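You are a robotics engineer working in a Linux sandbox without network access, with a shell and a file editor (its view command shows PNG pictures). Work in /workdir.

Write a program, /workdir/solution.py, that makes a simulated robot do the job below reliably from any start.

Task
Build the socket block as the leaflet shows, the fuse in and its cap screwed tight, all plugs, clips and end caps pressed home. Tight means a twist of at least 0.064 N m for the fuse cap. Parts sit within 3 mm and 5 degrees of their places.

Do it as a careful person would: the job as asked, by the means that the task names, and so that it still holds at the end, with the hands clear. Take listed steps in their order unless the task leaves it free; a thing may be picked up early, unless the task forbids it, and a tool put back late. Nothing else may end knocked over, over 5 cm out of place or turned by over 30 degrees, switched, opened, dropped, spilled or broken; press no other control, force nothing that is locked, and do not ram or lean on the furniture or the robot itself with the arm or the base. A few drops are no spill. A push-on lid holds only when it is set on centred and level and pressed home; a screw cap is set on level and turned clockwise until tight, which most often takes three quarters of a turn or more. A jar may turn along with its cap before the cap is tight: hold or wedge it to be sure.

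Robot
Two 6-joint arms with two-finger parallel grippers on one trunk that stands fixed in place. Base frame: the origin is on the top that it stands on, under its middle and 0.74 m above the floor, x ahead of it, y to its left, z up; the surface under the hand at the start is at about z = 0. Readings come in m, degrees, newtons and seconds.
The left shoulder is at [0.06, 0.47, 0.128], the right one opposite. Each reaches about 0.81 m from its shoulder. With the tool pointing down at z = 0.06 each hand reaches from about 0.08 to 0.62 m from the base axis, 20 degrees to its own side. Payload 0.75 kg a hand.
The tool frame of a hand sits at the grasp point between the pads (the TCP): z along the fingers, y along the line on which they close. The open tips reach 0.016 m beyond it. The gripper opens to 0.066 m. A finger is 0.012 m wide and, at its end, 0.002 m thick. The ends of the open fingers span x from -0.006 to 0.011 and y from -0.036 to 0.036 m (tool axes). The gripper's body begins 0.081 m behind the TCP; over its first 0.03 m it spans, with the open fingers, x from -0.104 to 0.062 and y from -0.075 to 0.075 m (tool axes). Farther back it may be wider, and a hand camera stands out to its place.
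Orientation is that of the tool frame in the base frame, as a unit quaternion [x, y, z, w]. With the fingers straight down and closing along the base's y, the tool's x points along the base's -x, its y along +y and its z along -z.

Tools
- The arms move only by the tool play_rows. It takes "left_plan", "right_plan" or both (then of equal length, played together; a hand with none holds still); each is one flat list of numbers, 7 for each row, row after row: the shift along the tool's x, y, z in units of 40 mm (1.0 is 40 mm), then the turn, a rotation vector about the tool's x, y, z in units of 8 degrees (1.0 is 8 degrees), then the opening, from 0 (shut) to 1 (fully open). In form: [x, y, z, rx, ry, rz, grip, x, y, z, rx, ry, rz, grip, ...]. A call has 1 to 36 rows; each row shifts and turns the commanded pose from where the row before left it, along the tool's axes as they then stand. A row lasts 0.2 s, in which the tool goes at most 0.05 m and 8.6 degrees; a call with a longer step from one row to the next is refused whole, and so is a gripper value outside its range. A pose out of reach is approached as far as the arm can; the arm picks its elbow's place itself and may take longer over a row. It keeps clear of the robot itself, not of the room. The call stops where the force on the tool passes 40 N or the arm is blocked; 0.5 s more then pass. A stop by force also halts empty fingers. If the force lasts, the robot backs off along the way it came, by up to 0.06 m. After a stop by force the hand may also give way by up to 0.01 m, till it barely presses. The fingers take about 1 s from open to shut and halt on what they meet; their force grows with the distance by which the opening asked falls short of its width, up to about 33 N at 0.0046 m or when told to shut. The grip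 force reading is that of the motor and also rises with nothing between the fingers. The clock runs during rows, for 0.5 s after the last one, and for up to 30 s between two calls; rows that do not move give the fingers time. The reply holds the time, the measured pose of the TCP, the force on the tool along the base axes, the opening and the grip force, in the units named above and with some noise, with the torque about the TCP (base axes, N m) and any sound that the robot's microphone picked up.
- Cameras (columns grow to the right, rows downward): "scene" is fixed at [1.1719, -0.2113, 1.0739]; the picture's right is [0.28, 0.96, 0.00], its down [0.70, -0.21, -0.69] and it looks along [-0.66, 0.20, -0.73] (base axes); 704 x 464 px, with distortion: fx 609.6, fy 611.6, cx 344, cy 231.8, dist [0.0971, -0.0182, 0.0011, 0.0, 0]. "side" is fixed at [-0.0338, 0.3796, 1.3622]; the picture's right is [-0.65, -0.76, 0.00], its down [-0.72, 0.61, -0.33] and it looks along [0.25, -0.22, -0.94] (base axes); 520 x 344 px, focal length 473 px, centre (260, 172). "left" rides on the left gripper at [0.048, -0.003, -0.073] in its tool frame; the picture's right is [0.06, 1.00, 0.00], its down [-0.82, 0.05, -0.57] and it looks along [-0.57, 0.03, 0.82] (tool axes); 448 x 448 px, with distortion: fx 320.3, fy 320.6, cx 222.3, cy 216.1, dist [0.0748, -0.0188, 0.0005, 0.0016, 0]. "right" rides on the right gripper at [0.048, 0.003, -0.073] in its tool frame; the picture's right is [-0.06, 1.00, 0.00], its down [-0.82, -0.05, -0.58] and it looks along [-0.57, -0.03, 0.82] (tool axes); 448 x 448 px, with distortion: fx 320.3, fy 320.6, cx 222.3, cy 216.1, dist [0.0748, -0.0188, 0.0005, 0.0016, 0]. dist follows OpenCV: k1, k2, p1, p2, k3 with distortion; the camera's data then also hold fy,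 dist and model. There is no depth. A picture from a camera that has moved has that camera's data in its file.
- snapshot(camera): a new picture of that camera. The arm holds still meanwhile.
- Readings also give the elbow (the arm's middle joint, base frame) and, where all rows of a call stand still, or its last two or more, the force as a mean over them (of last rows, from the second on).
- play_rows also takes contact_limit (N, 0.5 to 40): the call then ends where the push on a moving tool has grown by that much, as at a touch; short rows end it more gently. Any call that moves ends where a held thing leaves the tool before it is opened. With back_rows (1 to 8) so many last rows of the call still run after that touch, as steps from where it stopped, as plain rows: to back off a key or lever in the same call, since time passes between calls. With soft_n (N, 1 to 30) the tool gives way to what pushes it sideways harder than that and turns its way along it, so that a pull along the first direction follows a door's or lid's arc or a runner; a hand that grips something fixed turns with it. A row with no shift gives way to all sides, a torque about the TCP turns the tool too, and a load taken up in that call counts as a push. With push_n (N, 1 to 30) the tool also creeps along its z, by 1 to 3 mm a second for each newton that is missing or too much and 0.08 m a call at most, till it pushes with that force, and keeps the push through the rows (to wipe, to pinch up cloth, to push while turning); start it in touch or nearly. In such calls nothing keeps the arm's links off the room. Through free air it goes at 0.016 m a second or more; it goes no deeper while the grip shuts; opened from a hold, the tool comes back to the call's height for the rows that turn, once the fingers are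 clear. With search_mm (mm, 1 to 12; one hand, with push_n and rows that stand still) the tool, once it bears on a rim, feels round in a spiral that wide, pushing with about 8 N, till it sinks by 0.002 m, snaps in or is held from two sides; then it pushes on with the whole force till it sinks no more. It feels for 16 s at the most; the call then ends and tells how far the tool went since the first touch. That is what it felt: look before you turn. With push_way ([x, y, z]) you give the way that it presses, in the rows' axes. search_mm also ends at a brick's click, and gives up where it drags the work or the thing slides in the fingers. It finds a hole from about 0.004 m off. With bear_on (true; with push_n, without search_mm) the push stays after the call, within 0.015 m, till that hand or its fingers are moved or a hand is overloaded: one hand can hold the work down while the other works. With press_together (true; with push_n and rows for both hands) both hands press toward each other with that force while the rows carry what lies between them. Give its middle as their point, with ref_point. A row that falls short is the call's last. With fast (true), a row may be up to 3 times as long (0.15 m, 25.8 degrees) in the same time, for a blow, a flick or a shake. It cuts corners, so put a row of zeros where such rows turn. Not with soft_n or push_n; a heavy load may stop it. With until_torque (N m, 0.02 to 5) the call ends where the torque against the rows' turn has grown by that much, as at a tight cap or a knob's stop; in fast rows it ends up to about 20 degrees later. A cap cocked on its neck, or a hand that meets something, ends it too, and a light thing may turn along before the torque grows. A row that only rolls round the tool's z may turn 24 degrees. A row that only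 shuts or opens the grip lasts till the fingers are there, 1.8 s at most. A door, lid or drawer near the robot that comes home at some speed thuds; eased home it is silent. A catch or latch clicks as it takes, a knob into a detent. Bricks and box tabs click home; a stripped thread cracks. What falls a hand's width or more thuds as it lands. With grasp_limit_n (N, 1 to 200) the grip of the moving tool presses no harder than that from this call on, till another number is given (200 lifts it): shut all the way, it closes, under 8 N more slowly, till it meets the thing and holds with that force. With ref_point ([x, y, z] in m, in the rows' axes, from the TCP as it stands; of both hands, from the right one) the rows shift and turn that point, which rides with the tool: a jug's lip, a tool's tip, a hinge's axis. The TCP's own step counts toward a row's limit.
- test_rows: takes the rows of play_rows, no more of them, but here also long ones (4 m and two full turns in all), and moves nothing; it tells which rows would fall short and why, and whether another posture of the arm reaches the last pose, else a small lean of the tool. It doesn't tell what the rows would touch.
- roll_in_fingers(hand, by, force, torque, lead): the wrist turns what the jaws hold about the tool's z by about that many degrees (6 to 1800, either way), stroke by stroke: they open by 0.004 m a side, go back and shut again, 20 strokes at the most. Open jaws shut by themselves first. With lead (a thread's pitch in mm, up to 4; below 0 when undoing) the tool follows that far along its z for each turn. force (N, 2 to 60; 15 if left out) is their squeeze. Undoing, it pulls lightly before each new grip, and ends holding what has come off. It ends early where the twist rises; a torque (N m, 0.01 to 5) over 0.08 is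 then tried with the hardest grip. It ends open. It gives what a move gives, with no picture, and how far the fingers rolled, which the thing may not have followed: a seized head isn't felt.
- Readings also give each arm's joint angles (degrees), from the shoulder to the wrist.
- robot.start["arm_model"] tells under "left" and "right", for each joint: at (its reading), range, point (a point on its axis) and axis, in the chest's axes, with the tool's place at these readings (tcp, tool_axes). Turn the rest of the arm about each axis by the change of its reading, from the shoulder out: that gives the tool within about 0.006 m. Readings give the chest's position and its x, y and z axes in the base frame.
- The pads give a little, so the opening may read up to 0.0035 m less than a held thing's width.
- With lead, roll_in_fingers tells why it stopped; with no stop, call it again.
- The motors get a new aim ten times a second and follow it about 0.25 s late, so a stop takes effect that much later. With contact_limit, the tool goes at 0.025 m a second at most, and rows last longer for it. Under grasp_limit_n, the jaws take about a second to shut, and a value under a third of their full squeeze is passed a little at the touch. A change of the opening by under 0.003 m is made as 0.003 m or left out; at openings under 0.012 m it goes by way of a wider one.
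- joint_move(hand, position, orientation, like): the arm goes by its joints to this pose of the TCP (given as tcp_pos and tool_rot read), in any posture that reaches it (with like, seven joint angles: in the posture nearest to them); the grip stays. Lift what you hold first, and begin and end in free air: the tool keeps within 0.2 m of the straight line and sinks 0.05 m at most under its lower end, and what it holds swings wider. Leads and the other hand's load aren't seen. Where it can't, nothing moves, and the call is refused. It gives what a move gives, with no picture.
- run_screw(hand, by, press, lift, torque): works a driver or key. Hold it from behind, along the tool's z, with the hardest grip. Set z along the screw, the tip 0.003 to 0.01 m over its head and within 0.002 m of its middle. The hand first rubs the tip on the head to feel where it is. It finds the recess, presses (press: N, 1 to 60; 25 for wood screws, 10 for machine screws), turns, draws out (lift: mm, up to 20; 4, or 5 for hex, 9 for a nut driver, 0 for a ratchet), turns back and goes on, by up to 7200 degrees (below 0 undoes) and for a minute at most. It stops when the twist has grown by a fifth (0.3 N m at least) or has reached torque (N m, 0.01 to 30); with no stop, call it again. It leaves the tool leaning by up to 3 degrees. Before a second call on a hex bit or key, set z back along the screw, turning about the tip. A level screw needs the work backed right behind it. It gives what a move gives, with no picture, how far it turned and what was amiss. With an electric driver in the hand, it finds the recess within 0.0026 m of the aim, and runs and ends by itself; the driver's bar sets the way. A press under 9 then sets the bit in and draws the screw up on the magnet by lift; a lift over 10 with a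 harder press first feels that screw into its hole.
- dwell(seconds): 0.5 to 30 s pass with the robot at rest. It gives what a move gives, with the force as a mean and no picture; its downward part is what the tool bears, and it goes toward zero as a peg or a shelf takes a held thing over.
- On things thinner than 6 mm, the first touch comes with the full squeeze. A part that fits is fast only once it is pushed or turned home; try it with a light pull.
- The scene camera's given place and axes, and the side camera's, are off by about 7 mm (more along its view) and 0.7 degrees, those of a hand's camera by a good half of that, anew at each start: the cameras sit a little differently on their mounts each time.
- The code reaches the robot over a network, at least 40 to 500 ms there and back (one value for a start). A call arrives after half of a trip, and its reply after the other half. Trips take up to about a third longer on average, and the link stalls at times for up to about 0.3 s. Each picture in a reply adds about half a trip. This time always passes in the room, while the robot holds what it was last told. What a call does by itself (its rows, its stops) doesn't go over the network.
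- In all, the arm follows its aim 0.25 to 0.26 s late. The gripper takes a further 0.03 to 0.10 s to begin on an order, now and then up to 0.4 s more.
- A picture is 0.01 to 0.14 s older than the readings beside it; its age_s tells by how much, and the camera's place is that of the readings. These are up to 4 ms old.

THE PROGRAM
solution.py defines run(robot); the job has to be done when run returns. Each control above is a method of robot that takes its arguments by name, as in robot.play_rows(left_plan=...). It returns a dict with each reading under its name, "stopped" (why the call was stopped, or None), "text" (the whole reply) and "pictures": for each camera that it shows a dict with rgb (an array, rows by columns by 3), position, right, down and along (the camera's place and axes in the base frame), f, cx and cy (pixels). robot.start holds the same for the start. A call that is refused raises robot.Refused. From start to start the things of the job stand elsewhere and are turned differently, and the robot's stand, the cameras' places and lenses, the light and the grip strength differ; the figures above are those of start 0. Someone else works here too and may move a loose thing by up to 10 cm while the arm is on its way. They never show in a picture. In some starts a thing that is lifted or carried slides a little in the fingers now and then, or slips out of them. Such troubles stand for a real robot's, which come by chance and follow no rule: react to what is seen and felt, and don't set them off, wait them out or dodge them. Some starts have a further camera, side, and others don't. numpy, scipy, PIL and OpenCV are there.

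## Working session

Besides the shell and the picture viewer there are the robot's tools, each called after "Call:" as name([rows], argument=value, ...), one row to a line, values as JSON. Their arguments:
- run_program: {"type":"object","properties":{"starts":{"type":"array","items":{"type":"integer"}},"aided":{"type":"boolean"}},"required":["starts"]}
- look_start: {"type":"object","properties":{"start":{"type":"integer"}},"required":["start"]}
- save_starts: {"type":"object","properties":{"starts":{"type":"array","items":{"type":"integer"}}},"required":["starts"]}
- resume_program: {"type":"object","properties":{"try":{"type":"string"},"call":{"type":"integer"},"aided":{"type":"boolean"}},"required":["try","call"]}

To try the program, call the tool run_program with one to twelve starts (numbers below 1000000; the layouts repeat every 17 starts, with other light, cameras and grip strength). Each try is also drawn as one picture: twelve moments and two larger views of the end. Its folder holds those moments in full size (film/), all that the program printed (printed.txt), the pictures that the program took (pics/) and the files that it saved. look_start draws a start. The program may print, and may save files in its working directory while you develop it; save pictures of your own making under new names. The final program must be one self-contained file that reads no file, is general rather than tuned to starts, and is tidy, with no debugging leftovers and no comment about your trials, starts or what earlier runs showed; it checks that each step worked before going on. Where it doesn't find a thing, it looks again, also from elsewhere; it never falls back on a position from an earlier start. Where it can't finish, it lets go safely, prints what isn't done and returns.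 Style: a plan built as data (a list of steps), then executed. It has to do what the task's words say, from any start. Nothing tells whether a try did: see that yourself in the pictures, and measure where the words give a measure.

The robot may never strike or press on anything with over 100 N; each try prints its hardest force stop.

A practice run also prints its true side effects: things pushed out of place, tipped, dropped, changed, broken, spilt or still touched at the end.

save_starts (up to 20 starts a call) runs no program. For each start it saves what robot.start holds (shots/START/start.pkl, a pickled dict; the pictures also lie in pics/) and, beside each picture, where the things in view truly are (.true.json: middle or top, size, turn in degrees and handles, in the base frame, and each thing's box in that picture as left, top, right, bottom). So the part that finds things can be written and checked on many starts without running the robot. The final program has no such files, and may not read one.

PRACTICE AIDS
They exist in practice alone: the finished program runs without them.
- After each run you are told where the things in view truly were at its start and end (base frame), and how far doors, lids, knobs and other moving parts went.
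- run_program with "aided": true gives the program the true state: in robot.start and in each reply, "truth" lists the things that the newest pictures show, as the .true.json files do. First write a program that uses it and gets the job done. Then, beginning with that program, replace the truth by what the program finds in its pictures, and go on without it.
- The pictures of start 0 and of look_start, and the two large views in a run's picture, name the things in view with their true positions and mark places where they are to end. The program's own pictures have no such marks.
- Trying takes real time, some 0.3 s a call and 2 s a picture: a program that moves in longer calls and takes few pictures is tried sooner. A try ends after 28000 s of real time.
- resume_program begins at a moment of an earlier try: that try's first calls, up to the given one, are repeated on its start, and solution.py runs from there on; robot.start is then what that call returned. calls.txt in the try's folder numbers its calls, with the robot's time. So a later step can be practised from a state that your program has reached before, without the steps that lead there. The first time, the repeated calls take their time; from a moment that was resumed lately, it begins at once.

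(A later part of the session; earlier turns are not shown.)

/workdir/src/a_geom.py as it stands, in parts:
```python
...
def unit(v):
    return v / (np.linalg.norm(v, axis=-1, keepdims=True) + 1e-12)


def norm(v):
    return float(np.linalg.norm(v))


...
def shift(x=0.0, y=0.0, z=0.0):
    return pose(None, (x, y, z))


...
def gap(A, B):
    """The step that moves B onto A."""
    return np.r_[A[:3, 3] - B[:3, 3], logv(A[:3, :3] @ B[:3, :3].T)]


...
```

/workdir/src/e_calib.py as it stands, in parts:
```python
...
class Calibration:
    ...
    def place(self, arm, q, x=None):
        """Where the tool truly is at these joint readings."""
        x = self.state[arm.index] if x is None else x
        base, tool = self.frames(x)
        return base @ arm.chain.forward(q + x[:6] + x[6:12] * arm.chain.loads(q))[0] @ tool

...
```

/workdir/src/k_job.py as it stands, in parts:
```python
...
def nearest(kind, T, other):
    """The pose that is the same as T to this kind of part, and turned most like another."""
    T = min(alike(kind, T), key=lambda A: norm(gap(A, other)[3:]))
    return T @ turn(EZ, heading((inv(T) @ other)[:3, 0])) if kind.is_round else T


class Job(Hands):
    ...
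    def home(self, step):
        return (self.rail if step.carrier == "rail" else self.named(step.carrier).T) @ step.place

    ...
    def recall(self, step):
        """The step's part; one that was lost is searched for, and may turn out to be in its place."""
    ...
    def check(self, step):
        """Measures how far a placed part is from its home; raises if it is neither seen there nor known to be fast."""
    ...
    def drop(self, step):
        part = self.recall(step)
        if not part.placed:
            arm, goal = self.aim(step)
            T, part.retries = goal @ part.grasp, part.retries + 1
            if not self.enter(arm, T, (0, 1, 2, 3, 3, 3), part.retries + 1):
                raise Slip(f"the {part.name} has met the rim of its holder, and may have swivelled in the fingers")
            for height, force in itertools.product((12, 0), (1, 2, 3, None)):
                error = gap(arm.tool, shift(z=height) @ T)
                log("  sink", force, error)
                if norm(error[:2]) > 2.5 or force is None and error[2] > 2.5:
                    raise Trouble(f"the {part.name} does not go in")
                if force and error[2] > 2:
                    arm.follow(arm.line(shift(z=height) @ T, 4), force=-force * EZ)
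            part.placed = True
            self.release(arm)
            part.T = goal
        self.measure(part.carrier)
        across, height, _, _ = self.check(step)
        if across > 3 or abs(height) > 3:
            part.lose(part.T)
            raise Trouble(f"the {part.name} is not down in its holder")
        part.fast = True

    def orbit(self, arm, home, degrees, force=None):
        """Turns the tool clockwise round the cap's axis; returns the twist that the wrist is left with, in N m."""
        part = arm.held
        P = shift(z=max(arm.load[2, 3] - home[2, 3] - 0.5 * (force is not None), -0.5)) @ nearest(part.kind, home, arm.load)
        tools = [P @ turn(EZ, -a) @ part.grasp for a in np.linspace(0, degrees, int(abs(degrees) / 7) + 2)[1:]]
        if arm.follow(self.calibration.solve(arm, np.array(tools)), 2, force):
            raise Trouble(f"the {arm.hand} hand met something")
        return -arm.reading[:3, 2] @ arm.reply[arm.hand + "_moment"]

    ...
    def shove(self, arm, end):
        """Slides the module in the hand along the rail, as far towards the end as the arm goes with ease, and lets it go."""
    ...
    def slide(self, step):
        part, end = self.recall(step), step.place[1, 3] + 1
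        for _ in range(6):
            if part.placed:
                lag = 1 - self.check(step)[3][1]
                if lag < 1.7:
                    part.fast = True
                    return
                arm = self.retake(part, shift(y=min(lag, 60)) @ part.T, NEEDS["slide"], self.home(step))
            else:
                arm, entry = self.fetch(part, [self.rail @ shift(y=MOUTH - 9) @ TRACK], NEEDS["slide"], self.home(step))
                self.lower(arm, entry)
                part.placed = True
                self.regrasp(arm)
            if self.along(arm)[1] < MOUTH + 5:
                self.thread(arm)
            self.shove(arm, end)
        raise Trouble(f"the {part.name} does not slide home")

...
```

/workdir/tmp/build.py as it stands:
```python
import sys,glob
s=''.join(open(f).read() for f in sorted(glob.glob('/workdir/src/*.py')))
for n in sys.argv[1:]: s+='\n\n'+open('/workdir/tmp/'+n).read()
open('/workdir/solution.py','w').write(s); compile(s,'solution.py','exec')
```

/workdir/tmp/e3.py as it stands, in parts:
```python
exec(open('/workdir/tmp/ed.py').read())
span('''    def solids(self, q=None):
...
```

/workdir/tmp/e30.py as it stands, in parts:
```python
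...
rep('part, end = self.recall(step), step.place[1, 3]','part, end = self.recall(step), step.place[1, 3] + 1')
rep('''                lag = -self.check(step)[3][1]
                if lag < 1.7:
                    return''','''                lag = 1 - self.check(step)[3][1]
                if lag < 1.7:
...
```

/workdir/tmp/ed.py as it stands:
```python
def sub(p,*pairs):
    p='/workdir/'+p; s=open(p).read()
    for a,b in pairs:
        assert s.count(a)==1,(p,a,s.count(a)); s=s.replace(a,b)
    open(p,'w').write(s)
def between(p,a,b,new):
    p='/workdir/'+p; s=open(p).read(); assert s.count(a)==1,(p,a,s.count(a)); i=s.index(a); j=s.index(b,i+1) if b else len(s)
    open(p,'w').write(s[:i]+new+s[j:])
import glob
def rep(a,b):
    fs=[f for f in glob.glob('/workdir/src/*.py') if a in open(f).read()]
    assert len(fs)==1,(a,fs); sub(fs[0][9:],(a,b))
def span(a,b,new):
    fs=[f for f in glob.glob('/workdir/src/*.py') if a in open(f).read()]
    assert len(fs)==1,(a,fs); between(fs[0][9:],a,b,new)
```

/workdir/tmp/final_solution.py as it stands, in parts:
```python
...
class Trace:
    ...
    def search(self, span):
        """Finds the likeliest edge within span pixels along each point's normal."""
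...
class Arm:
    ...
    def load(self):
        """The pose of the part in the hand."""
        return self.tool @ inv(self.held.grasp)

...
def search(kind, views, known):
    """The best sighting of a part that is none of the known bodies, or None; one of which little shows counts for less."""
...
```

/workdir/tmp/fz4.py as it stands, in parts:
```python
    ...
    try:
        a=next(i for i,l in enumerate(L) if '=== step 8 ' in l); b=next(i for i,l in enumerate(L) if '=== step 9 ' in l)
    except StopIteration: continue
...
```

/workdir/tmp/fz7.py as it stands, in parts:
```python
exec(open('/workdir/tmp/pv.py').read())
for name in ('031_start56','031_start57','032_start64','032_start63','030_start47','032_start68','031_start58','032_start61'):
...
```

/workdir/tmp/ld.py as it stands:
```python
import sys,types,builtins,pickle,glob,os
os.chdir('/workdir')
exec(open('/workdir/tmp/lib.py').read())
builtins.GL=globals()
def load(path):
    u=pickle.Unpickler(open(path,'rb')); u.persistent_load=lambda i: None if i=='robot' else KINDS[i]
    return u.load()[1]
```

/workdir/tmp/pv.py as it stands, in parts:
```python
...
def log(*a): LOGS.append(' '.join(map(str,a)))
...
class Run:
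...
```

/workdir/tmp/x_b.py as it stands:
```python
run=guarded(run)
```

```bash
cd /workdir && python3 - <<'E'
import glob,re
for f in sorted(glob.glob('runs/03[123]_*/log.txt')):
    L=open(f,errors='ignore').read().split('\n'); step=''
    for i,l in enumerate(L):
        if '=== step' in l: step=l.split('step')[1].split(' t ')[0]
        if 'HEARD' in l and 'pop' in l:
            nxt=next((m for m in L[i+1:] if 'HEARD' in m),'')
            print(f.split('/')[1][-2:],step,'|',l,'|',re.sub(' +',' ',L[i+1])[:90],'|',nxt)
E
```

```text
53  2 white outlet | [318] HEARD pop | [318] slide to 76.0 0 1.0 [ 1.48 0.07 0.05 0.07 -0.48 -0.33] [8.4, -16.9, -2.1] | [320] HEARD snap
53  3 grey outlet | [383] HEARD pop | [384] HEARD snap | [384] HEARD snap
54  2 white outlet | [290] HEARD pop | [290] slide to 76.0 0 1.0 [ 1.85 0.96 0.42 -0.42 -0.49 -0.24] [7.3, -16.1, 0.8] | [292] HEARD snap
54  9 fuse cap | [753] HEARD pop | [753] twist -0.0 [ 0.67 -0.07 2.05] | [758] HEARD snap
54  9 fuse cap | [797] HEARD pop | [797] twist -0.03 [ 1.54 -0.47 0.54] | [804] HEARD snap
56  9 fuse cap | [878] HEARD pop | [878] twist 0.05 [ 1.24 0.26 -0.11] | [879] HEARD snap
56  17 teal stick | [1469] HEARD pop | [1469] pressed teal stick {'snap': 1, 'pop': 1} [-0.9 -0.81 0.39 -0.01 0.23 -0.11] | [1470] HEARD snap
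57  1 switch module | [202] HEARD pop | [202] slide to 126.0 0 1.0 [ 1.4 0.18 -0.09 -0.43 -0.45 -0.27] [9.4, -12.6, 0.6] | [203] HEARD snap
57  2 white outlet | [298] HEARD pop | [299] HEARD snap | [299] HEARD snap
59  2 white outlet | [284] HEARD pop | [284] slide to 76.0 0 1.0 [ 1.46 0.34 0.01 -0.25 -0.21 -0.09] [8.1, -17.4, 1.8] | [286] HEARD snap
59  9 fuse cap | [782] HEARD pop | [782] twist 0.1 [ 0.41 -1.07 2.89] | [784] HEARD snap
59  9 fuse cap | [797] HEARD pop | [797] twist 0.06 [1.57 0.13 2.86] | [807] HEARD snap
59  9 fuse cap | [826] HEARD pop | [826] twist -0.04 [ 0.13 -0.95 2. ] | [830] HEARD snap
59  9 fuse cap | [840] HEARD pop | [840] twist 0.02 [0.89 0.73 2.11] | [851] HEARD snap
59  18 white stick | [1462] HEARD snap, pop | [1462] push 23 [-0.2 -2.22 0.39 -1.02 -0.81 0.89] [-2.9 0.99 14.3 ] [0. 0.] bend 86 | [1463] HEARD snap
61  16 pink stick | [1275] HEARD snap, pop | [1275] push 23 [ 0.08 -1.77 -0.58 -0.85 -0.79 0.71] [-4.48 -2.15 14.5 ] [0. 0.] bend 62 | [1277] HEARD snap
62  9 fuse cap | [698] HEARD pop | [698] twist 0.04 [-0.18 -0.83 1.72] | [702] HEARD snap
62  9 fuse cap | [740] HEARD pop | [740] twist 0.02 [ 0.57 -1.46 0.2 ] | [746] HEARD snap
63  3 grey outlet | [396] HEARD pop | [396] slide to 26.0 0 1.0 [ 1.66 0.56 -0.08 -0.09 -0.02 0.15] [6.7, -14.3, -2.2] | [398] HEARD snap
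64  2 white outlet | [345] HEARD pop | [345] slide to 76.0 0 1.0 [-0.52 0.95 0.43 -0.21 -0.46 0.09] [6.0, -13.2, 2.9] | [347] HEARD snap
65  18 white stick | [1526] HEARD snap, pop | [1526] push 20 [-0.21 -1.12 0.22 -0.35 -0.27 0.38] [ 3.65 8.98 15.1 ] [0. 0.] bend 75 | [1527] HEARD snap
66  2 white outlet | [298] HEARD pop | [298] slide to 76.0 0 1.0 [ 1.63 0.07 -0.09 0.03 -0.46 -0.18] [9.6, -18.2, -0.2] | [300] HEARD snap
66  9 fuse cap | [797] HEARD pop | [797] twist 0.05 [ 1.52 -0.19 1.12] | [806] HEARD snap
67  12 outlet tester | [1013] HEARD pop | [1013] push 23 [-0.35 0.62 3.06 0.78 -1.31 -0.63] [ 4.01 -14.13 21.1 ] [0. 0.] bend 80 | [1014] HEARD snap
69  2 white outlet | [295] HEARD pop | [295] slide to 76.0 0 1.0 [ 0.94 0.65 0.22 0.2 -0.26 -0.1 ] [6.6, -11.7, 1.2] | [296] HEARD snap
69  9 fuse cap | [784] HEARD pop | [784] twist 0.06 [-0.23 -1.58 2.45] | [791] HEARD snap
69  9 fuse cap | [833] HEARD pop | [833] twist 0.08 [ 0. -1.06 0.73] | [840] HEARD snap
70  18 white stick | [1545] HEARD snap, pop | [1545] push 23 [-0.61 -1.62 0.37 -0.33 0.35 0.4 ] [ 3.61 5.19 16.5 ] [0. 0.] bend 78 | [1547] HEARD snap
71  1 switch module | [222] HEARD pop | [222] slide to 126.0 0 1.0 [ 0.58 0.51 -0.29 -0.18 -0.08 -0.04] [6.5, -13.8, -0.5] | [224] HEARD snap
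71  12 outlet tester | [1173] HEARD pop | [1173] pressed outlet tester {'snap': 1, 'pop': 1} [-1.23 1.84 0.41 0.26 0.16 0. ] | [1174] HEARD snap
74  15 purple stick | [1229] HEARD pop, snap | [1229] push 17 [ 0.08 -2.08 1.26 -0.88 -0.33 0.23] [ 3.2 9.54 11.3 ] [0. 0.] bend 55 | [1230] HEARD snap
75  9 fuse cap | [674] HEARD pop | [674] twist 0.05 [-0.07 -0.61 2.32] | [680] HEARD snap
```

```bash
cd /workdir && cat > tmp/tw.py <<'E'
exec(open('/workdir/tmp/pv.py').read())
r=Run(sys.argv[1]); tr={t['call']:t for t in r.trace}
a=next(i for i,l in enumerate(r.log) if '=== step 9 ' in l); b=next(i for i,l in enumerate(r.log) if '=== step 10 ' in l)
for l in r.log[a:b]:
    if re.search('twist|HEARD|set on|measure|inspect 2',l):
        c=int(l[1:l.index(']')]); t=tr.get(c)
        print(re.sub(' +',' ',l)[:130], *( (t['F'],'q',t['q'].round(1),'way',np.round(t.get('way',0),1)) if t and 'twist' in l else ()))
E
python3 tmp/tw.py 033_start69
```

```text
[713] measure switch module [ 0.02 -0.03 0.07 0.04 0.01 0.02] edges 0.79/271 at [ -0.18 126.43 38.13] -90.1 rail [-0.32 0.54 0.01]
[755] inspect 2 fuse cap [-0.57 0.01 -0.46 0.01 -0.57 0. ] share 0.82 of 56 lead 20 width 19.4 <cam 0.81/284 ok 1.6> <cam 0.87/223
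[755] measure switch module [-0.12 0.55 -0.4 -0.03 0.15 -0.24] edges 0.83/230 at [ 0.6 127.13 37.73] -90.3 rail [-1.39 0.4 -0.07]
[760] set on [ 0.23 -1.32 3.23 -0.49 -0.12 0.15]
[761] twist 0.03 [-0.2 -1.29 3.12] [7.8, -10.5, -0.9] q [-52.3 -62.7  86.8   3.7  68.2  58. ] way [-1. -1.  1.  1. -1.  1.]
[762] twist 0.07 [-0.8 -1.47 3.03] [8.2, -10.8, -0.2] q [-52.3 -62.9  87.1   3.7  68.   77.7] way [-0.1 -1.   1.   1.  -1.   1. ]
[763] twist 0.04 [-1.04 -1.88 3. ] [5.9, -10.8, 0.8] q [-52.4 -63.3  87.7   3.7  67.3  98. ] way [ 0.8 -1.   1.   1.  -1.   1. ]
[764] twist 0.02 [-1.52 -1.42 2.88] [4.0, -6.5, -1.9] q [-52.2 -63.7  88.3   3.6  66.7 118.3] way [ 1.  -1.   1.   0.3 -1.   1. ]
[765] twist 0.08 [-0.76 -1.15 2.91] [4.8, -8.5, 5.0] q [-52.  -63.7  88.4   3.5  66.6 138. ] way [ 1.  -0.1  0.7 -0.3 -1.   1. ]
[775] twist 0.04 [-0.41 0.1 2.97] [-4.5, 5.4, 3.0] q [ -51.   -63.7   87.     2.4   68.5 -129. ] way [ 0.7  1.  -1.  -0.2  0.1  1. ]
[776] twist 0.04 [-0.09 0.13 2.71] [-2.8, 3.2, 4.0] q [ -51.   -63.4   86.5    2.4   68.9 -108.8] way [-0.6  1.  -1.   0.3  1.   1. ]
[777] twist 0.05 [ 0.04 -0.06 2.9 ] [-5.5, 8.5, 2.0] q [-51.1 -63.3  86.3   2.4  69.1 -88.9] way [-0.6  1.  -1.   0.5  0.6  1. ]
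[778] twist 0.01 [ 0.23 -0.24 2.57] [-5.2, 8.0, 2.0] q [-51.1 -63.   86.    2.4  69.3 -68.8] way [-0.7  1.  -1.   0.6  1.   1. ]
[779] twist 0.07 [ 0.4 -0.13 2.47] [-2.1, 5.4, 3.0] q [-51.2 -63.   85.9   2.4  69.3 -49. ] way [-1.   1.  -0.6  1.   1.   1. ]
[780] twist 0.06 [ 0.7 -0.33 2.56] [-2.6, 5.1, 2.5] q [-51.2 -62.9  85.8   2.4  69.4 -29.2] way [-1.  1. -1.  1.  1.  1.]
[781] twist 0.08 [ 0.64 -0.68 2.53] [0.2, 1.2, 3.4] q [-51.4 -62.9  85.7   2.5  69.5  -9.5] way [-1.   0.9 -0.5  1.   1.   1. ]
[782] twist 0.02 [ 0.34 -0.92 2.36] [3.3, -1.8, 0.2] q [-51.7 -62.9  85.9   3.   69.4  10. ] way [-1.   0.1  0.7  1.   0.9  1. ]
[783] twist 0.05 [ 0.26 -1.41 2.24] [8.8, -9.5, 3.7] q [-51.8 -62.8  85.8   3.   69.6  30. ] way [-1.  -0.2  1.   1.   0.4  1. ]
[784] HEARD pop
[784] twist 0.06 [-0.23 -1.58 2.45] [9.1, -10.6, 0.4] q [-52.  -63.2  86.2   3.2  69.2  49.8] way [-1. -1.  1.  1. -1.  1.]
[785] twist 0.08 [-0.31 -1.32 2.44] [7.7, -11.2, 0.2] q [-52.  -63.3  86.4   3.2  69.1  69.5] way [-0.2 -0.9  1.   1.  -0.4  1. ]
[786] twist 0.05 [-0.73 -1.32 2.34] [7.1, -10.6, 1.4] q [-52.  -63.5  86.7   3.4  68.8  89.4] way [-0.1 -1.   1.   1.  -1.   1. ]
[787] twist 0.04 [-1.07 -1.18 2.21] [5.1, -11.1, 0.5] q [-52.  -63.8  87.3   3.3  68.3 109.5] way [ 1.  -1.   1.   0.9 -1.   1. ]
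[788] twist -0.02 [-1.18 -1.09 2.2 ] [-0.8, -0.8, 2.3] q [-51.9 -63.8  87.2   3.2  68.4 129.7] way [ 1.   0.3  0.1  0.5 -0.3  1. ]
[789] twist 0.04 [-1.23 -0.82 2.03] [3.4, -7.2, 2.2] q [-51.8 -63.9  87.5   3.2  68.1 150. ] way [ 1.  -0.5  1.   0.2 -1.   1. ]
[791] HEARD snap
[798] twist 0.04 [-0.66 -0.38 2.15] [-4.0, 3.3, 2.9] q [ -51.3  -63.4   86.6    2.8   69.  -129.1] way [ 1.   1.  -1.  -1.   0.6  1. ]
[799] twist 0.02 [-0.47 -0.04 2.19] [-2.3, 3.6, 2.0] q [ -51.2  -63.4   86.6    2.8   68.8 -108.8] way [ 0.4  0.4  0.   0.7 -0.5  1. ]
[800] twist 0.03 [-0.13 -0.22 2.03] [-2.4, 2.9, 4.8] q [-51.3 -63.1  86.1   2.9  69.3 -88.8] way [-0.4  1.  -1.   0.8  0.8  1. ]
[801] twist 0.03 [ 0.11 -0.11 1.85] [0.9, -0.7, -0.8] q [-51.3 -63.1  86.1   2.8  69.1 -68.6] way [-0.2 -0.3  0.2 -0.1 -0.4  1. ]
[802] twist 0.01 [ 0.42 -0.17 1.88] [-1.3, 1.8, 0.8] q [-51.3 -63.1  86.2   2.7  69.  -48.2] way [-0.9  0.3  0.4  0.6 -0.5  1. ]
[803] twist 0.08 [ 0.41 -0.19 1.94] [-4.2, 4.8, 0.9] q [-51.5 -63.   86.    2.8  69.2 -28.1] way [-1.   0.7 -0.1  1.   0.9  1. ]
[804] twist 0.07 [ 0.37 -0.37 1.67] [6.0, -5.7, 3.1] q [-51.5 -63.1  86.3   2.8  68.8  -8.1] way [-1.  -0.   0.9  0.8 -0.1  1. ]
[805] twist 0.04 [ 0.17 -0.98 2.06] [-2.9, 4.2, -0.6] q [-51.6 -63.1  86.1   2.7  69.1  12.1] way [-1.   0.7 -0.4  1.   1.   1. ]
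[806] twist 0.08 [-0.06 -1.4 1.79] [5.2, -8.1, 0.2] q [-51.9 -63.   86.1   3.1  69.2  31.8] way [-1.  -0.5  1.   1.   0.6  1. ]
[807] twist 0.1 [-0.05 -1.63 1.74] [6.5, -9.2, 0.5] q [-51.8 -63.1  86.3   2.8  69.   51.8] way [ 0.8 -1.   1.   0.4 -1.   1. ]
[808] twist 0.01 [-0.3 -1.58 1.81] [7.4, -11.9, 0.8] q [-51.9 -63.3  86.4   3.1  69.   71.9] way [-0.  -1.   1.   1.  -0.8  1. ]
[809] twist -0.0 [-0.32 -1.35 1.42] [6.7, -11.9, 0.4] q [-51.8 -63.4  86.7   3.   68.8  92.4] way [ 1. -1.  1.  1. -1.  1.]
[810] twist 0.03 [-0.52 -1.39 1.63] [6.4, -10.0, 0.2] q [-51.8 -63.5  86.9   3.   68.7 112.6] way [ 0.7 -1.   1.   1.  -1.   1. ]
[811] twist 0.04 [-0.78 -1.46 1.44] [4.5, -8.4, 1.4] q [-51.8 -63.6  87.1   3.1  68.5 132.8] way [ 1.  -0.8  1.   1.  -0.9  1. ]
[812] twist 0.0 [-1.15 -0.86 1.31] [1.4, -5.9, 4.3] q [-51.7 -63.6  87.1   3.1  68.6 153. ] way [1.  0.1 0.7 0.8 0.3 1. ]
[824] twist 0.04 [-0.58 0.1 1.15] [-6.2, 4.5, 6.3] q [ -51.1  -63.4   87.     2.7   68.6 -129.6] way [ 1.   1.  -1.   0.  -0.1  1. ]
[825] twist 0.07 [-0.19 -0.14 1.26] [-7.5, 9.6, 3.5] q [ -51.1  -63.3   86.8    2.8   68.5 -109.8] way [-0.4  1.  -1.   0.7 -0.4  1. ]
[826] twist -0.01 [ 0.21 -0.22 1. ] [-8.0, 9.1, 3.7] q [-51.1 -62.9  86.2   2.9  69.  -89.9] way [-0.6  1.  -1.   0.8  0.6  1. ]
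[827] twist -0.0 [ 0.2 -0.05 1.13] [-0.2, 0.1, -0.9] q [-51.2 -63.   86.3   2.8  68.7 -70.1] way [-0.7 -0.2 -0.2  0.2 -0.3  1. ]
[828] twist 0.07 [ 0.35 -0.54 0.81] [-5.6, 8.3, 4.2] q [-51.3 -62.6  85.9   2.8  69.  -50.6] way [-1.   1.  -1.   0.5  0.7  1. ]
[829] twist 0.09 [ 0.58 -0.25 0.95] [2.9, -1.9, 0.1] q [-51.3 -62.9  86.2   2.8  68.6 -31. ] way [-1.  -0.6  0.5  0.7 -0.5  1. ]
[830] twist 0.08 [ 0.73 -0.71 0.8 ] [-4.0, 6.5, 2.4] q [-51.5 -62.5  85.7   2.8  69.2 -11. ] way [-1.  1. -1.  1.  1.  1.]
[831] twist 0.06 [ 0.61 -0.87 0.74] [6.7, -8.4, -0.3] q [-51.6 -62.9  86.3   2.8  68.5   8.6] way [-1. -1.  1.  1. -1.  1.]
[832] twist 0.06 [ 0.46 -1.39 0.81] [3.4, -3.9, 4.1] q [-51.8 -62.8  86.2   3.   68.6  28. ] way [-1.   0.4  0.3  1.   0.8  1. ]
[833] HEARD pop
[833] twist 0.08 [ 0. -1.06 0.73] [9.8, -11.5, 0.8] q [-51.9 -63.1  86.6   2.9  68.4  48. ] way [-0.4 -0.9  1.   1.   0.6  1. ]
[834] twist 0.03 [-0.16 -1.2 0.81] [1.4, -3.2, 1.0] q [-51.9 -63.2  86.7   2.9  68.5  67.8] way [-0.4 -0.1  1.   1.   0.4  1. ]
[835] twist -0.01 [-0.42 -1.63 0.39] [6.0, -9.5, -0.9] q [-52.  -63.2  86.8   3.   68.5  87.9] way [ 0.2 -1.   1.   1.   0.3  1. ]
[836] twist 0.09 [-0.82 -1.36 0.71] [5.6, -8.1, 0.8] q [-52.  -63.5  87.2   3.   68.3 107.9] way [ 1. -1.  1.  1. -1.  1.]
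[837] twist 0.08 [-1.22 -1.33 0.3 ] [6.6, -11.5, 2.3] q [-51.9 -63.6  87.4   3.   68.2 127.5] way [ 1.  -0.6  1.   1.  -0.3  1. ]
[838] twist 0.07 [-1.25 -1.5 0.31] [2.0, -4.9, 2.3] q [-51.8 -63.6  87.4   3.   68.2 147.4] way [ 1.  -0.3  1.   0.9 -0.8  1. ]
[840] HEARD snap
[850] twist 0.01 [-0.08 0.11 0.19] [-5.2, 4.3, 4.2] q [ -51.1  -63.3   87.     2.5   68.2 -130.2] way [ 1.  1. -1. -1.  1.  1.]
[851] twist 0.02 [-0.07 0. -0.03] [-4.3, 6.4, 3.4] q [ -51.2  -63.3   86.9    2.6   68.2 -110. ] way [-0.9  1.  -1.   0.5  0.6  1. ]
[852] twist 0.1 [ 0.41 -0.23 -0.05] [-5.9, 6.4, 2.9] q [-51.2 -63.1  86.6   2.6  68.4 -90.3] way [-0.5  1.  -1.   0.4  1.   1. ]
[853] twist 0.15 [ 0.32 -0.07 -0.14] [-4.9, 6.4, 2.9] q [-51.2 -63.1  86.6   2.5  68.5 -71.1] way [-0.8  1.  -0.9  0.4  1.   1. ]
[854] twist 0.32 [ 0.35 -0.11 -0.55] [-3.4, 4.5, 3.6] q [-51.2 -62.9  86.5   2.4  68.6 -66.5] way [-1.  1. -1.  1.  1.  1.]
[855] twist 0.3 [ 0.02 -0.03 -0.48] [1.3, 0.4, 1.3] q [-51.3 -63.   86.6   2.6  68.6 -61.8] way [-1.   0.3 -0.5  1.   1.   1. ]
[864] measure switch module [ 0.24 -1.4 0.35 0.11 -0.16 -0.12] edges 0.78/218 at [ -0.28 125.5 38.09] -90.4 rail [-0.39 0.63 -0.12
[868] measure fuse cap [ 0.42 0.05 0.89 0.84 0.36 -0.03] edges 0.75/74 at [ 0.1 115.27 68.96] -90.5 rail [-0.31 0.67 -0.04]
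```

```bash
cd /workdir && export OMP_NUM_THREADS=1 && cat > tmp/e1.py <<'E'
exec(open('/workdir/tmp/ed.py').read())
rep('''        """Turns the tool clockwise round the cap's axis; returns the twist that the wrist is left with, in N m."""
        part = arm.held
        P = shift(z=max(arm.load[2, 3] - home[2, 3] - 0.5 * (force is not None), -0.5)) @ nearest(part.kind, home, arm.load)
''','''        """Turns the tool clockwise round the cap's axis, giving way sideways; returns the twist that the wrist is left with, in N m."""
        part, (*drift, height) = arm.held, gap(arm.load, home)[:3]
        give = unit(np.array(drift)) * max(norm(drift) - 0.4, 0)
        P = shift(*give, max(height - 0.5 * (force is not None), -0.5)) @ nearest(part.kind, home, arm.load)
''')
rep('''        part, end = self.recall(step), step.place[1, 3] + 1
''','''        part, end = self.recall(step), step.place[1, 3] + 0.3
''')
rep('''                lag = 1 - self.check(step)[3][1]
                if lag < 1.7:
''','''                lag = -self.check(step)[3][1]
                if lag < 1.2:
''')
E
python3 tmp/e1.py; python3 tmp/final.py; sed -n 1,110p src/a_geom.py | grep -n -A6 "def unit\|def gap\|def shift\|def norm"; grep -a "RESULT.*\(module\|outlet \)" runs/03[23]_*/log.txt | grep -v tester | sed 's/  */ /g' | awk '{n=split($0,a,"["); split(a[n],b," "); print $3,$4,b[2]}' | sort | awk '{k=$1" "$2; s[k]=s[k]" "$3} END{for(k in s) print k,s[k]}'
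```

```text
unused globals set()
unused methods set()
unread attributes set()
undefined set()
2889 lines; longest 140 ; over 140: 0
38:def unit(v):
39-    return v / (np.linalg.norm(v, axis=-1, keepdims=True) + 1e-12)
40-
41-
42:def norm(v):
43-    return float(np.linalg.norm(v))
44-
45-
46-def pose(R=None, p=(0, 0, 0)):
47-    T = np.eye(4)
48-    if R is not None:
--
54:def shift(x=0.0, y=0.0, z=0.0):
55-    return pose(None, (x, y, z))
56-
57-
58-def turn(axis, degrees):
59-    return pose(rot(axis, degrees))
60-
--
78:def gap(A, B):
79-    """The step that moves B onto A."""
80-    return np.r_[A[:3, 3] - B[:3, 3], logv(A[:3, :3] @ B[:3, :3].T)]
81-
82-
83-def axes(z, y):
84-    """The rotation with this z axis whose y axis is nearest to y."""
red outlet  -37.2 -39.42 0.38 0.52 0.81 1.14 1.2 1.22 1.35 1.4 1.41 1.45 1.53 1.56 1.61 1.7 1.82 2.1
data module  0.19 0.23 0.24 0.38 0.62 1.09 1.24 1.56 1.58 1.59 1.66 1.66 1.7 1.7 1.8 2.07
white outlet  -137.41 -141.13 -36.52 -37.45 -42.2 -84.89 -85.33 -85.67 -87.26 -89.3 -89.99 -90.69 -90.87 -91.4 -94.43 -94.45 0.08 0.91 1.07 1.33 1.35 1.37 1.41 1.42 1.45 1.64 1.67 1.7 1.73 1.77 1.79 1.97
switch module  -138.74 -140.98 -143.97 -144.03 -146.04 -179.08 -190.25 -195.59 -208.68 -66.95 -71.37 -72.07 -72.64 -77.57 -79.27 -79.94 -89.97 0.5 0.65 0.67 0.74 0.76 0.78 0.82 0.86 0.92 0.99 0.99 1.04 1.04 1.1 1.17 1.52
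charger module  -0.06 -0.15 0.38 0.48 0.82 0.87 0.93 1.36 1.59 1.7 1.82 1.83 1.84 1.89 2.27 2.3
grey outlet  -149.86 -19.81 -29.92 -34.16 -34.41 -35.02 -35.46 -35.86 -36.69 -40.89 -42.22 -43.17 -44.88 1.45 1.67 1.82 1.85 1.85 1.93 1.93 1.99 2.07 2.12 2.16 2.2 2.42 2.43 2.45 2.76
```

```bash
cd /workdir && export OMP_NUM_THREADS=1 && cat > tmp/e1.py <<'E'
exec(open('/workdir/tmp/ed.py').read())
rep('''        part, end = self.recall(step), step.place[1, 3] + 0.3
''','''        part = self.recall(step)
''')
rep('''            self.shove(arm, end)
''','''            self.shove(arm, step.place[1, 3])
''')
E
python3 tmp/e1.py; python3 tmp/final.py; grep -n -A22 "def slide" src/k_job.py; python3 tmp/build.py dev.py x_b.py
```

```text
unused globals set()
unused methods set()
unread attributes set()
undefined set()
2889 lines; longest 140 ; over 140: 0
480:    def slide(self, step):
481-        part = self.recall(step)
482-        for _ in range(6):
483-            if part.placed:
484-                lag = -self.check(step)[3][1]
485-                if lag < 1.2:
486-                    part.fast = True
487-                    return
488-                arm = self.retake(part, shift(y=min(lag, 60)) @ part.T, NEEDS["slide"], self.home(step))
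489-            else:
490-                arm, entry = self.fetch(part, [self.rail @ shift(y=MOUTH - 9) @ TRACK], NEEDS["slide"], self.home(step))
491-                self.lower(arm, entry)
492-                part.placed = True
493-                self.regrasp(arm)
494-            if self.along(arm)[1] < MOUTH + 5:
495-                self.thread(arm)
496-            self.shove(arm, step.place[1, 3])
497-        raise Trouble(f"the {part.name} does not slide home")
498-
499-    def recover(self):
500-        """Lifts the hands clear after a step went wrong; what is in its place is let go first."""
501-        for arm in sorted(self.arms, key=lambda a: -a.tool[2, 3]):
502-            if arm.held is not None and arm.held.placed:
```

Call:
run_program(starts=[77,78,79,80,81,82,83,84])

```text
start 77: the program ran to its end; ended at 2703 s after 1543 calls; force stops 0; side effects: none; picture: runs/034_start77/film.png
truly, at the start (base frame, m): switch module middle [0.45, 0.002, 0.033], turned -151.0 degrees; white outlet module middle [0.448, 0.47, 0.027], turned 145.0 degrees; grey outlet module middle [0.47, -0.085, 0.03], turned -90.0 degrees; red outlet module middle [0.47, 0.075, 0.03], turned -90.0 degrees; charger module middle [0.467, -0.229, 0.03], turned -153.0 degrees; data module middle [0.425, 0.175, 0.03], turned 144.0 degrees; fuse middle [0.375, -0.34, 0.028], turned -90.0 degrees; end cap middle [0.241, 0.331, 0.022], turned 94.0 degrees; end cap middle [0.428, 0.269, 0.019], turned -174.0 degrees; fuse cap middle [0.471, -0.309, 0.02], turned -66.0 degrees; cord clip middle [0.188, -0.354, 0.011], turned -160.0 degrees; cord clip middle [0.305, -0.396, 0.015], turned -80.0 degrees; outlet tester middle [0.15, 0.3, 0.016], turned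 -91.0 degrees; plug timer middle [0.382, 0.348, 0.03], turned -3.0 degrees; phone charger middle [0.527, 0.382, 0.025], turned -150.0 degrees; memory stick middle [0.24, -0.265, 0.042], turned 0.0 degrees
truly, at the end (base frame, m): switch module middle [0.315, 0.162, 0.041], turned -90.0 degrees; white outlet module middle [0.314, 0.112, 0.038], turned -90.0 degrees; grey outlet module middle [0.314, 0.062, 0.038], turned -91.0 degrees; red outlet module middle [0.314, 0.012, 0.038], turned -91.0 degrees; charger module middle [0.314, -0.04, 0.038], turned -90.0 degrees; data module middle [0.314, -0.09, 0.038], turned -90.0 degrees; end cap middle [0.314, -0.124, 0.031], turned 90.0 degrees; end cap middle [0.315, 0.196, 0.031], turned 90.0 degrees; fuse cap middle [0.315, 0.152, 0.068], turned 16.0 degrees; cord clip middle [0.361, -0.039, 0.025], turned -91.0 degrees; cord clip middle [0.362, 0.111, 0.025], turned 90.0 degrees; outlet tester middle [0.314, 0.112, 0.069], turned 0.0 degrees; plug timer middle [0.314, 0.062, 0.067], turned -1.0 degrees; phone charger middle [0.314, 0.012, 0.067], turned -1.0 degrees; memory stick middle [0.314, -0.028, 0.074], turned 180.0 degrees; card reader middle [0.313, -0.052, 0.071], turned 179.0 degrees
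The socket block is built.

start 78: the program ran to its end; ended at 2848 s after 1449 calls; force stops 0; side effects: none; picture: runs/034_start78/film.png
truly, at the start (base frame, m): switch module middle [0.45, -0.018, 0.033], turned 139.0 degrees; white outlet module middle [0.395, 0.466, 0.028], turned 45.0 degrees; grey outlet module middle [0.488, -0.095, 0.03], turned 172.0 degrees; red outlet module middle [0.47, 0.075, 0.03], turned -90.0 degrees; charger module middle [0.464, -0.225, 0.03], turned 157.0 degrees; data module middle [0.47, 0.155, 0.03], turned -90.0 degrees; fuse middle [0.375, -0.34, 0.028], turned -90.0 degrees; end cap middle [0.26, 0.3, 0.033], turned -90.0 degrees; end cap middle [0.352, 0.258, 0.019], turned 72.0 degrees; fuse cap middle [0.446, -0.295, 0.02], turned 92.0 degrees; cord clip middle [0.174, -0.285, 0.009], turned -113.0 degrees; cord clip middle [0.321, -0.374, 0.019], turned -75.0 degrees; outlet tester middle [0.173, 0.308, 0.016], turned 93.0 degrees; plug timer middle [0.434, 0.28, 0.03], turned 75.0 degrees; phone charger middle [0.325, 0.484, 0.015], turned -75.0 degrees; memory stick middle [0.24, -0.265, 0.042], turned 0.0 degrees
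truly, at the end (base frame, m): switch module middle [0.315, 0.16, 0.041], turned -91.0 degrees; white outlet module middle [0.315, 0.111, 0.038], turned -91.0 degrees; grey outlet module middle [0.315, 0.06, 0.038], turned -91.0 degrees; red outlet module middle [0.314, 0.01, 0.038], turned -91.0 degrees; charger module middle [0.314, -0.04, 0.038], turned -91.0 degrees; data module middle [0.315, -0.092, 0.038], turned -90.0 degrees; end cap middle [0.316, 0.195, 0.031], turned -90.0 degrees; end cap middle [0.314, -0.126, 0.031], turned 90.0 degrees; fuse cap middle [0.315, 0.15, 0.068], turned 1.0 degrees; cord clip middle [0.361, -0.041, 0.025], turned 90.0 degrees; cord clip middle [0.362, 0.109, 0.025], turned 89.0 degrees; outlet tester middle [0.315, 0.111, 0.069], turned -1.0 degrees; plug timer middle [0.315, 0.06, 0.068], turned -1.0 degrees; phone charger middle [0.314, 0.01, 0.067], turned -1.0 degrees; memory stick middle [0.315, -0.028, 0.074], turned 0.0 degrees; card reader middle [0.314, -0.052, 0.071], turned 0.0 degrees
The socket block is built.

start 79: the program ran to its end; ended at 3718 s after 1853 calls; force stops 0; side effects: none; picture: runs/034_start79/film.png
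truly, at the start (base frame, m): switch module middle [0.396, -0.2, 0.033], turned -1.0 degrees; white outlet module middle [0.469, 0.256, 0.03], turned 90.0 degrees; grey outlet module middle [0.443, -0.083, 0.03], turned -40.0 degrees; red outlet module middle [0.419, 0.065, 0.03], turned -90.0 degrees; charger module middle [0.493, -0.17, 0.03], turned -93.0 degrees; data module middle [0.47, 0.155, 0.03], turned -90.0 degrees; fuse middle [0.375, -0.34, 0.028], turned -90.0 degrees; end cap middle [0.248, 0.343, 0.019], turned 94.0 degrees; end cap middle [0.355, 0.3, 0.033], turned -90.0 degrees; fuse cap middle [0.492, -0.237, 0.02], turned -80.0 degrees; cord clip middle [0.242, -0.397, 0.009], turned 164.0 degrees; cord clip middle [0.333, -0.378, 0.019], turned -121.0 degrees; outlet tester middle [0.178, 0.36, 0.016], turned 10.0 degrees; plug timer middle [0.393, 0.426, 0.031], turned -168.0 degrees; phone charger middle [0.468, 0.406, 0.025], turned -169.0 degrees; memory stick middle [0.24, -0.265, 0.042], turned 0.0 degrees
truly, at the end (base frame, m): switch module middle [0.314, 0.162, 0.041], turned -90.0 degrees; white outlet module middle [0.314, 0.112, 0.038], turned -90.0 degrees; grey outlet module middle [0.314, 0.063, 0.038], turned -90.0 degrees; red outlet module middle [0.313, 0.013, 0.038], turned -90.0 degrees; charger module middle [0.313, -0.039, 0.038], turned -90.0 degrees; data module middle [0.313, -0.09, 0.038], turned -90.0 degrees; end cap middle [0.314, -0.124, 0.031], turned -90.0 degrees; end cap middle [0.314, 0.196, 0.031], turned -90.0 degrees; fuse cap middle [0.314, 0.152, 0.068], turned -137.0 degrees; cord clip middle [0.361, -0.039, 0.025], turned 89.0 degrees; cord clip middle [0.361, 0.111, 0.025], turned 90.0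 degrees; outlet tester middle [0.314, 0.112, 0.069], turned 0.0 degrees; plug timer middle [0.314, 0.063, 0.067], turned 0.0 degrees; phone charger middle [0.313, 0.013, 0.067], turned 0.0 degrees; memory stick middle [0.313, -0.027, 0.074], turned 180.0 degrees; card reader middle [0.313, -0.051, 0.071], turned 0.0 degrees
The socket block is built.

start 80: the program ran to its end; ended at 2947 s after 1562 calls; force stops 0; side effects: none; picture: runs/034_start80/film.png
truly, at the start (base frame, m): switch module middle [0.491, 0.004, 0.033], turned 96.0 degrees; white outlet module middle [0.411, 0.33, 0.03], turned -118.0 degrees; grey outlet module middle [0.422, -0.07, 0.03], turned 164.0 degrees; red outlet module middle [0.47, 0.075, 0.03], turned -90.0 degrees; charger module middle [0.41, -0.206, 0.03], turned -50.0 degrees; data module middle [0.428, 0.202, 0.03], turned 173.0 degrees; fuse middle [0.375, -0.34, 0.028], turned -90.0 degrees; end cap middle [0.284, 0.332, 0.022], turned 75.0 degrees; end cap middle [0.524, 0.29, 0.019], turned 2.0 degrees; fuse cap middle [0.551, -0.275, 0.01], turned -99.0 degrees; cord clip middle [0.23, -0.394, 0.012], turned -90.0 degrees; cord clip middle [0.404, -0.312, 0.019], turned 129.0 degrees; outlet tester middle [0.188, 0.373, 0.019], turned -86.0 degrees; plug timer middle [0.343, 0.447, 0.03], turned 157.0 degrees; phone charger middle [0.417, 0.488, 0.017], turned 11.0 degrees; memory stick middle [0.24, -0.265, 0.042], turned 0.0 degrees
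truly, at the end (base frame, m): switch module middle [0.315, 0.16, 0.041], turned -90.0 degrees; white outlet module middle [0.314, 0.111, 0.038], turned -90.0 degrees; grey outlet module middle [0.314, 0.06, 0.038], turned -90.0 degrees; red outlet module middle [0.314, 0.009, 0.038], turned -90.0 degrees; charger module middle [0.314, -0.041, 0.038], turned -90.0 degrees; data module middle [0.313, -0.091, 0.038], turned -90.0 degrees; end cap middle [0.315, 0.195, 0.031], turned 90.0 degrees; end cap middle [0.314, -0.125, 0.031], turned 90.0 degrees; fuse cap middle [0.315, 0.15, 0.068], turned 50.0 degrees; cord clip middle [0.362, 0.11, 0.025], turned 90.0 degrees; cord clip middle [0.361, -0.04, 0.025], turned -90.0 degrees; outlet tester middle [0.314, 0.111, 0.069], turned 0.0 degrees; plug timer middle [0.314, 0.06, 0.067], turned 0.0 degrees; phone charger middle [0.314, 0.01, 0.067], turned 0.0 degrees; memory stick middle [0.313, -0.029, 0.074], turned 0.0 degrees; card reader middle [0.313, -0.053, 0.071], turned 0.0 degrees
The socket block is built.

start 81: the program ran to its end; ended at 2943 s after 1667 calls; force stops 0; side effects: none; picture: runs/034_start81/film.png
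truly, at the start (base frame, m): switch module middle [0.45, 0.049, 0.033], turned 20.0 degrees; white outlet module middle [0.496, 0.31, 0.03], turned -85.0 degrees; grey outlet module middle [0.497, -0.031, 0.03], turned 13.0 degrees; red outlet module middle [0.47, 0.125, 0.03], turned -90.0 degrees; charger module middle [0.429, -0.119, 0.03], turned 22.0 degrees; data module middle [0.47, 0.205, 0.03], turned -90.0 degrees; end cap middle [0.218, 0.342, 0.021], turned -180.0 degrees; end cap middle [0.386, 0.303, 0.019], turned -105.0 degrees; fuse cap middle [0.474, -0.207, 0.02], turned 66.0 degrees; cord clip middle [0.278, -0.349, 0.009], turned -86.0 degrees; cord clip middle [0.346, -0.274, 0.019], turned 56.0 degrees; outlet tester middle [0.214, 0.408, 0.026], turned -10.0 degrees; plug timer middle [0.376, 0.392, 0.032], turned 7.0 degrees; phone charger middle [0.505, 0.393, 0.025], turned -166.0 degrees; memory stick middle [0.24, -0.215, 0.042], turned 0.0 degrees; card reader middle [0.295, -0.215, 0.039], turned 0.0 degrees
truly, at the end (base frame, m): switch module middle [0.315, 0.208, 0.042], turned -91.0 degrees; white outlet module middle [0.315, 0.158, 0.04], turned -90.0 degrees; grey outlet module middle [0.315, 0.108, 0.041], turned -90.0 degrees; red outlet module middle [0.315, 0.058, 0.043], turned -90.0 degrees; charger module middle [0.316, 0.008, 0.044], turned -90.0 degrees; data module middle [0.315, -0.043, 0.045], turned -90.0 degrees; end cap middle [0.316, -0.077, 0.038], turned -90.0 degrees; end cap middle [0.315, 0.243, 0.031], turned -89.0 degrees; fuse cap middle [0.315, 0.199, 0.069], turned 114.0 degrees; cord clip middle [0.362, 0.158, 0.027], turned 90.0 degrees; cord clip middle [0.362, 0.008, 0.03], turned -90.0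 degrees; outlet tester middle [0.315, 0.159, 0.072], turned 0.0 degrees; plug timer middle [0.315, 0.109, 0.07], turned 0.0 degrees; phone charger middle [0.315, 0.059, 0.072], turned 0.0 degrees; memory stick middle [0.259, 0.096, 0.015], turned 120.0 degrees; card reader middle [0.294, -0.215, 0.039], turned 0.0 degrees
Stopped because the purple stick finds no way into its place. Not done: press purple stick, press pink stick, press teal stick, press white stick

start 82: the program ran to its end; ended at 2894 s after 1412 calls; force stops 0; side effects: none; picture: runs/034_start82/film.png
truly, at the start (base frame, m): switch module middle [0.47, -0.005, 0.033], turned -90.0 degrees; white outlet module middle [0.494, 0.32, 0.03], turned -15.0 degrees; grey outlet module middle [0.45, -0.078, 0.03], turned -143.0 degrees; red outlet module middle [0.47, 0.075, 0.03], turned -90.0 degrees; charger module middle [0.47, -0.165, 0.03], turned -90.0 degrees; data module middle [0.47, 0.155, 0.03], turned -90.0 degrees; fuse middle [0.375, -0.34, 0.028], turned -90.0 degrees; end cap middle [0.225, 0.347, 0.019], turned -161.0 degrees; end cap middle [0.458, 0.233, 0.019], turned -136.0 degrees; fuse cap middle [0.501, -0.273, 0.02], turned -167.0 degrees; cord clip middle [0.19, -0.25, 0.009], turned -8.0 degrees; cord clip middle [0.339, -0.298, 0.019], turned -88.0 degrees; outlet tester middle [0.142, 0.304, 0.016], turned 145.0 degrees; plug timer middle [0.424, 0.334, 0.03], turned -147.0 degrees; phone charger middle [0.321, 0.478, 0.018], turned 10.0 degrees; memory stick middle [0.24, -0.265, 0.042], turned 0.0 degrees
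truly, at the end (base frame, m): switch module middle [0.314, 0.161, 0.041], turned -90.0 degrees; white outlet module middle [0.313, 0.112, 0.038], turned -90.0 degrees; grey outlet module middle [0.313, 0.062, 0.038], turned -90.0 degrees; red outlet module middle [0.313, 0.012, 0.038], turned -90.0 degrees; charger module middle [0.313, -0.041, 0.038], turned -90.0 degrees; data module middle [0.313, -0.091, 0.038], turned -90.0 degrees; end cap middle [0.314, -0.125, 0.03], turned 90.0 degrees; end cap middle [0.314, 0.195, 0.031], turned 90.0 degrees; fuse cap middle [0.314, 0.151, 0.068], turned -33.0 degrees; cord clip middle [0.361, -0.04, 0.025], turned -90.0 degrees; cord clip middle [0.361, 0.11, 0.025], turned 91.0 degrees; outlet tester middle [0.313, 0.112, 0.069], turned 0.0 degrees; plug timer middle [0.313, 0.062, 0.067], turned 0.0 degrees; phone charger middle [0.313, 0.012, 0.067], turned 0.0 degrees; memory stick middle [0.313, -0.029, 0.074], turned 0.0 degrees; card reader middle [0.313, -0.053, 0.071], turned 0.0 degrees
The socket block is built.

start 83: the program ran to its end; ended at 2593 s after 1391 calls; force stops 0; side effects: none; picture: runs/034_start83/film.png
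truly, at the start (base frame, m): switch module middle [0.47, -0.005, 0.033], turned -90.0 degrees; white outlet module middle [0.462, 0.266, 0.03], turned 111.0 degrees; grey outlet module middle [0.393, -0.181, 0.03], turned -174.0 degrees; red outlet module middle [0.47, 0.075, 0.03], turned -90.0 degrees; charger module middle [0.454, -0.099, 0.03], turned 66.0 degrees; data module middle [0.465, 0.17, 0.03], turned 129.0 degrees; fuse middle [0.375, -0.34, 0.028], turned -90.0 degrees; end cap middle [0.214, 0.323, 0.019], turned -144.0 degrees; end cap middle [0.333, 0.247, 0.019], turned 68.0 degrees; fuse cap middle [0.508, -0.258, 0.02], turned 114.0 degrees; cord clip middle [0.272, -0.365, 0.019], turned 177.0 degrees; cord clip middle [0.435, -0.33, 0.019], turned -87.0 degrees; outlet tester middle [0.255, 0.39, 0.044], turned 0.0 degrees; plug timer middle [0.478, 0.421, 0.03], turned 114.0 degrees; phone charger middle [0.347, 0.347, 0.025], turned 102.0 degrees; memory stick middle [0.24, -0.265, 0.042], turned 0.0 degrees
truly, at the end (base frame, m): switch module middle [0.315, 0.161, 0.041], turned -91.0 degrees; white outlet module middle [0.315, 0.111, 0.038], turned -91.0 degrees; grey outlet module middle [0.315, 0.061, 0.038], turned -91.0 degrees; red outlet module middle [0.314, 0.011, 0.038], turned -90.0 degrees; charger module middle [0.314, -0.039, 0.038], turned -90.0 degrees; data module middle [0.314, -0.089, 0.038], turned -90.0 degrees; end cap middle [0.314, -0.124, 0.031], turned 90.0 degrees; end cap middle [0.315, 0.196, 0.031], turned -90.0 degrees; fuse cap middle [0.315, 0.151, 0.068], turned 79.0 degrees; cord clip middle [0.361, -0.04, 0.025], turned 90.0 degrees; cord clip middle [0.362, 0.11, 0.025], turned 90.0 degrees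; outlet tester middle [0.315, 0.111, 0.069], turned -1.0 degrees; plug timer middle [0.315, 0.061, 0.067], turned -1.0 degrees; phone charger middle [0.314, 0.011, 0.067], turned 0.0 degrees; memory stick middle [0.314, -0.027, 0.074], turned 0.0 degrees; card reader middle [0.314, -0.051, 0.071], turned -180.0 degrees
The socket block is built.

start 84: the program ran to its end; ended at 3164 s after 1764 calls; force stops 1, the hardest at 40 N; side effects: none; picture: runs/034_start84/film.png
truly, at the start (base frame, m): switch module middle [0.47, -0.005, 0.033], turned -90.0 degrees; white outlet module middle [0.43, 0.474, 0.026], turned 157.0 degrees; grey outlet module middle [0.47, -0.085, 0.03], turned -90.0 degrees; red outlet module middle [0.499, 0.187, 0.03], turned 4.0 degrees; charger module middle [0.472, -0.207, 0.03], turned -70.0 degrees; data module middle [0.421, 0.155, 0.03], turned 24.0 degrees; fuse middle [0.375, -0.34, 0.028], turned -90.0 degrees; end cap middle [0.165, 0.303, 0.009], turned 16.0 degrees; end cap middle [0.532, 0.303, 0.017], turned 0.0 degrees; fuse cap middle [0.555, -0.261, 0.011], turned 92.0 degrees; cord clip middle [0.171, -0.267, 0.009], turned 117.0 degrees; cord clip middle [0.317, -0.368, 0.019], turned -13.0 degrees; outlet tester middle [0.252, 0.346, 0.026], turned -91.0 degrees; plug timer middle [0.383, 0.393, 0.042], turned 91.0 degrees; phone charger middle [0.428, 0.326, 0.025], turned -55.0 degrees; memory stick middle [0.24, -0.265, 0.042], turned 0.0 degrees
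truly, at the end (base frame, m): switch module middle [0.314, 0.163, 0.041], turned -90.0 degrees; white outlet module middle [0.314, 0.113, 0.038], turned -90.0 degrees; grey outlet module middle [0.314, 0.063, 0.038], turned -90.0 degrees; red outlet module middle [0.314, 0.013, 0.038], turned -90.0 degrees; charger module middle [0.314, -0.037, 0.038], turned -90.0 degrees; data module middle [0.314, -0.089, 0.038], turned -90.0 degrees; end cap middle [0.315, -0.124, 0.031], turned -90.0 degrees; end cap middle [0.314, 0.197, 0.031], turned -90.0 degrees; fuse cap middle [0.314, 0.153, 0.068], turned -45.0 degrees; cord clip middle [0.361, 0.112, 0.025], turned 90.0 degrees; cord clip middle [0.361, -0.038, 0.025], turned 90.0 degrees; outlet tester middle [0.314, 0.113, 0.069], turned 0.0 degrees; plug timer middle [0.314, 0.063, 0.067], turned 0.0 degrees; phone charger middle [0.314, 0.013, 0.067], turned 0.0 degrees; memory stick middle [0.314, -0.025, 0.074], turned 179.0 degrees; card reader middle [0.314, -0.049, 0.071], turned 0.0 degrees
The socket block is built.
```

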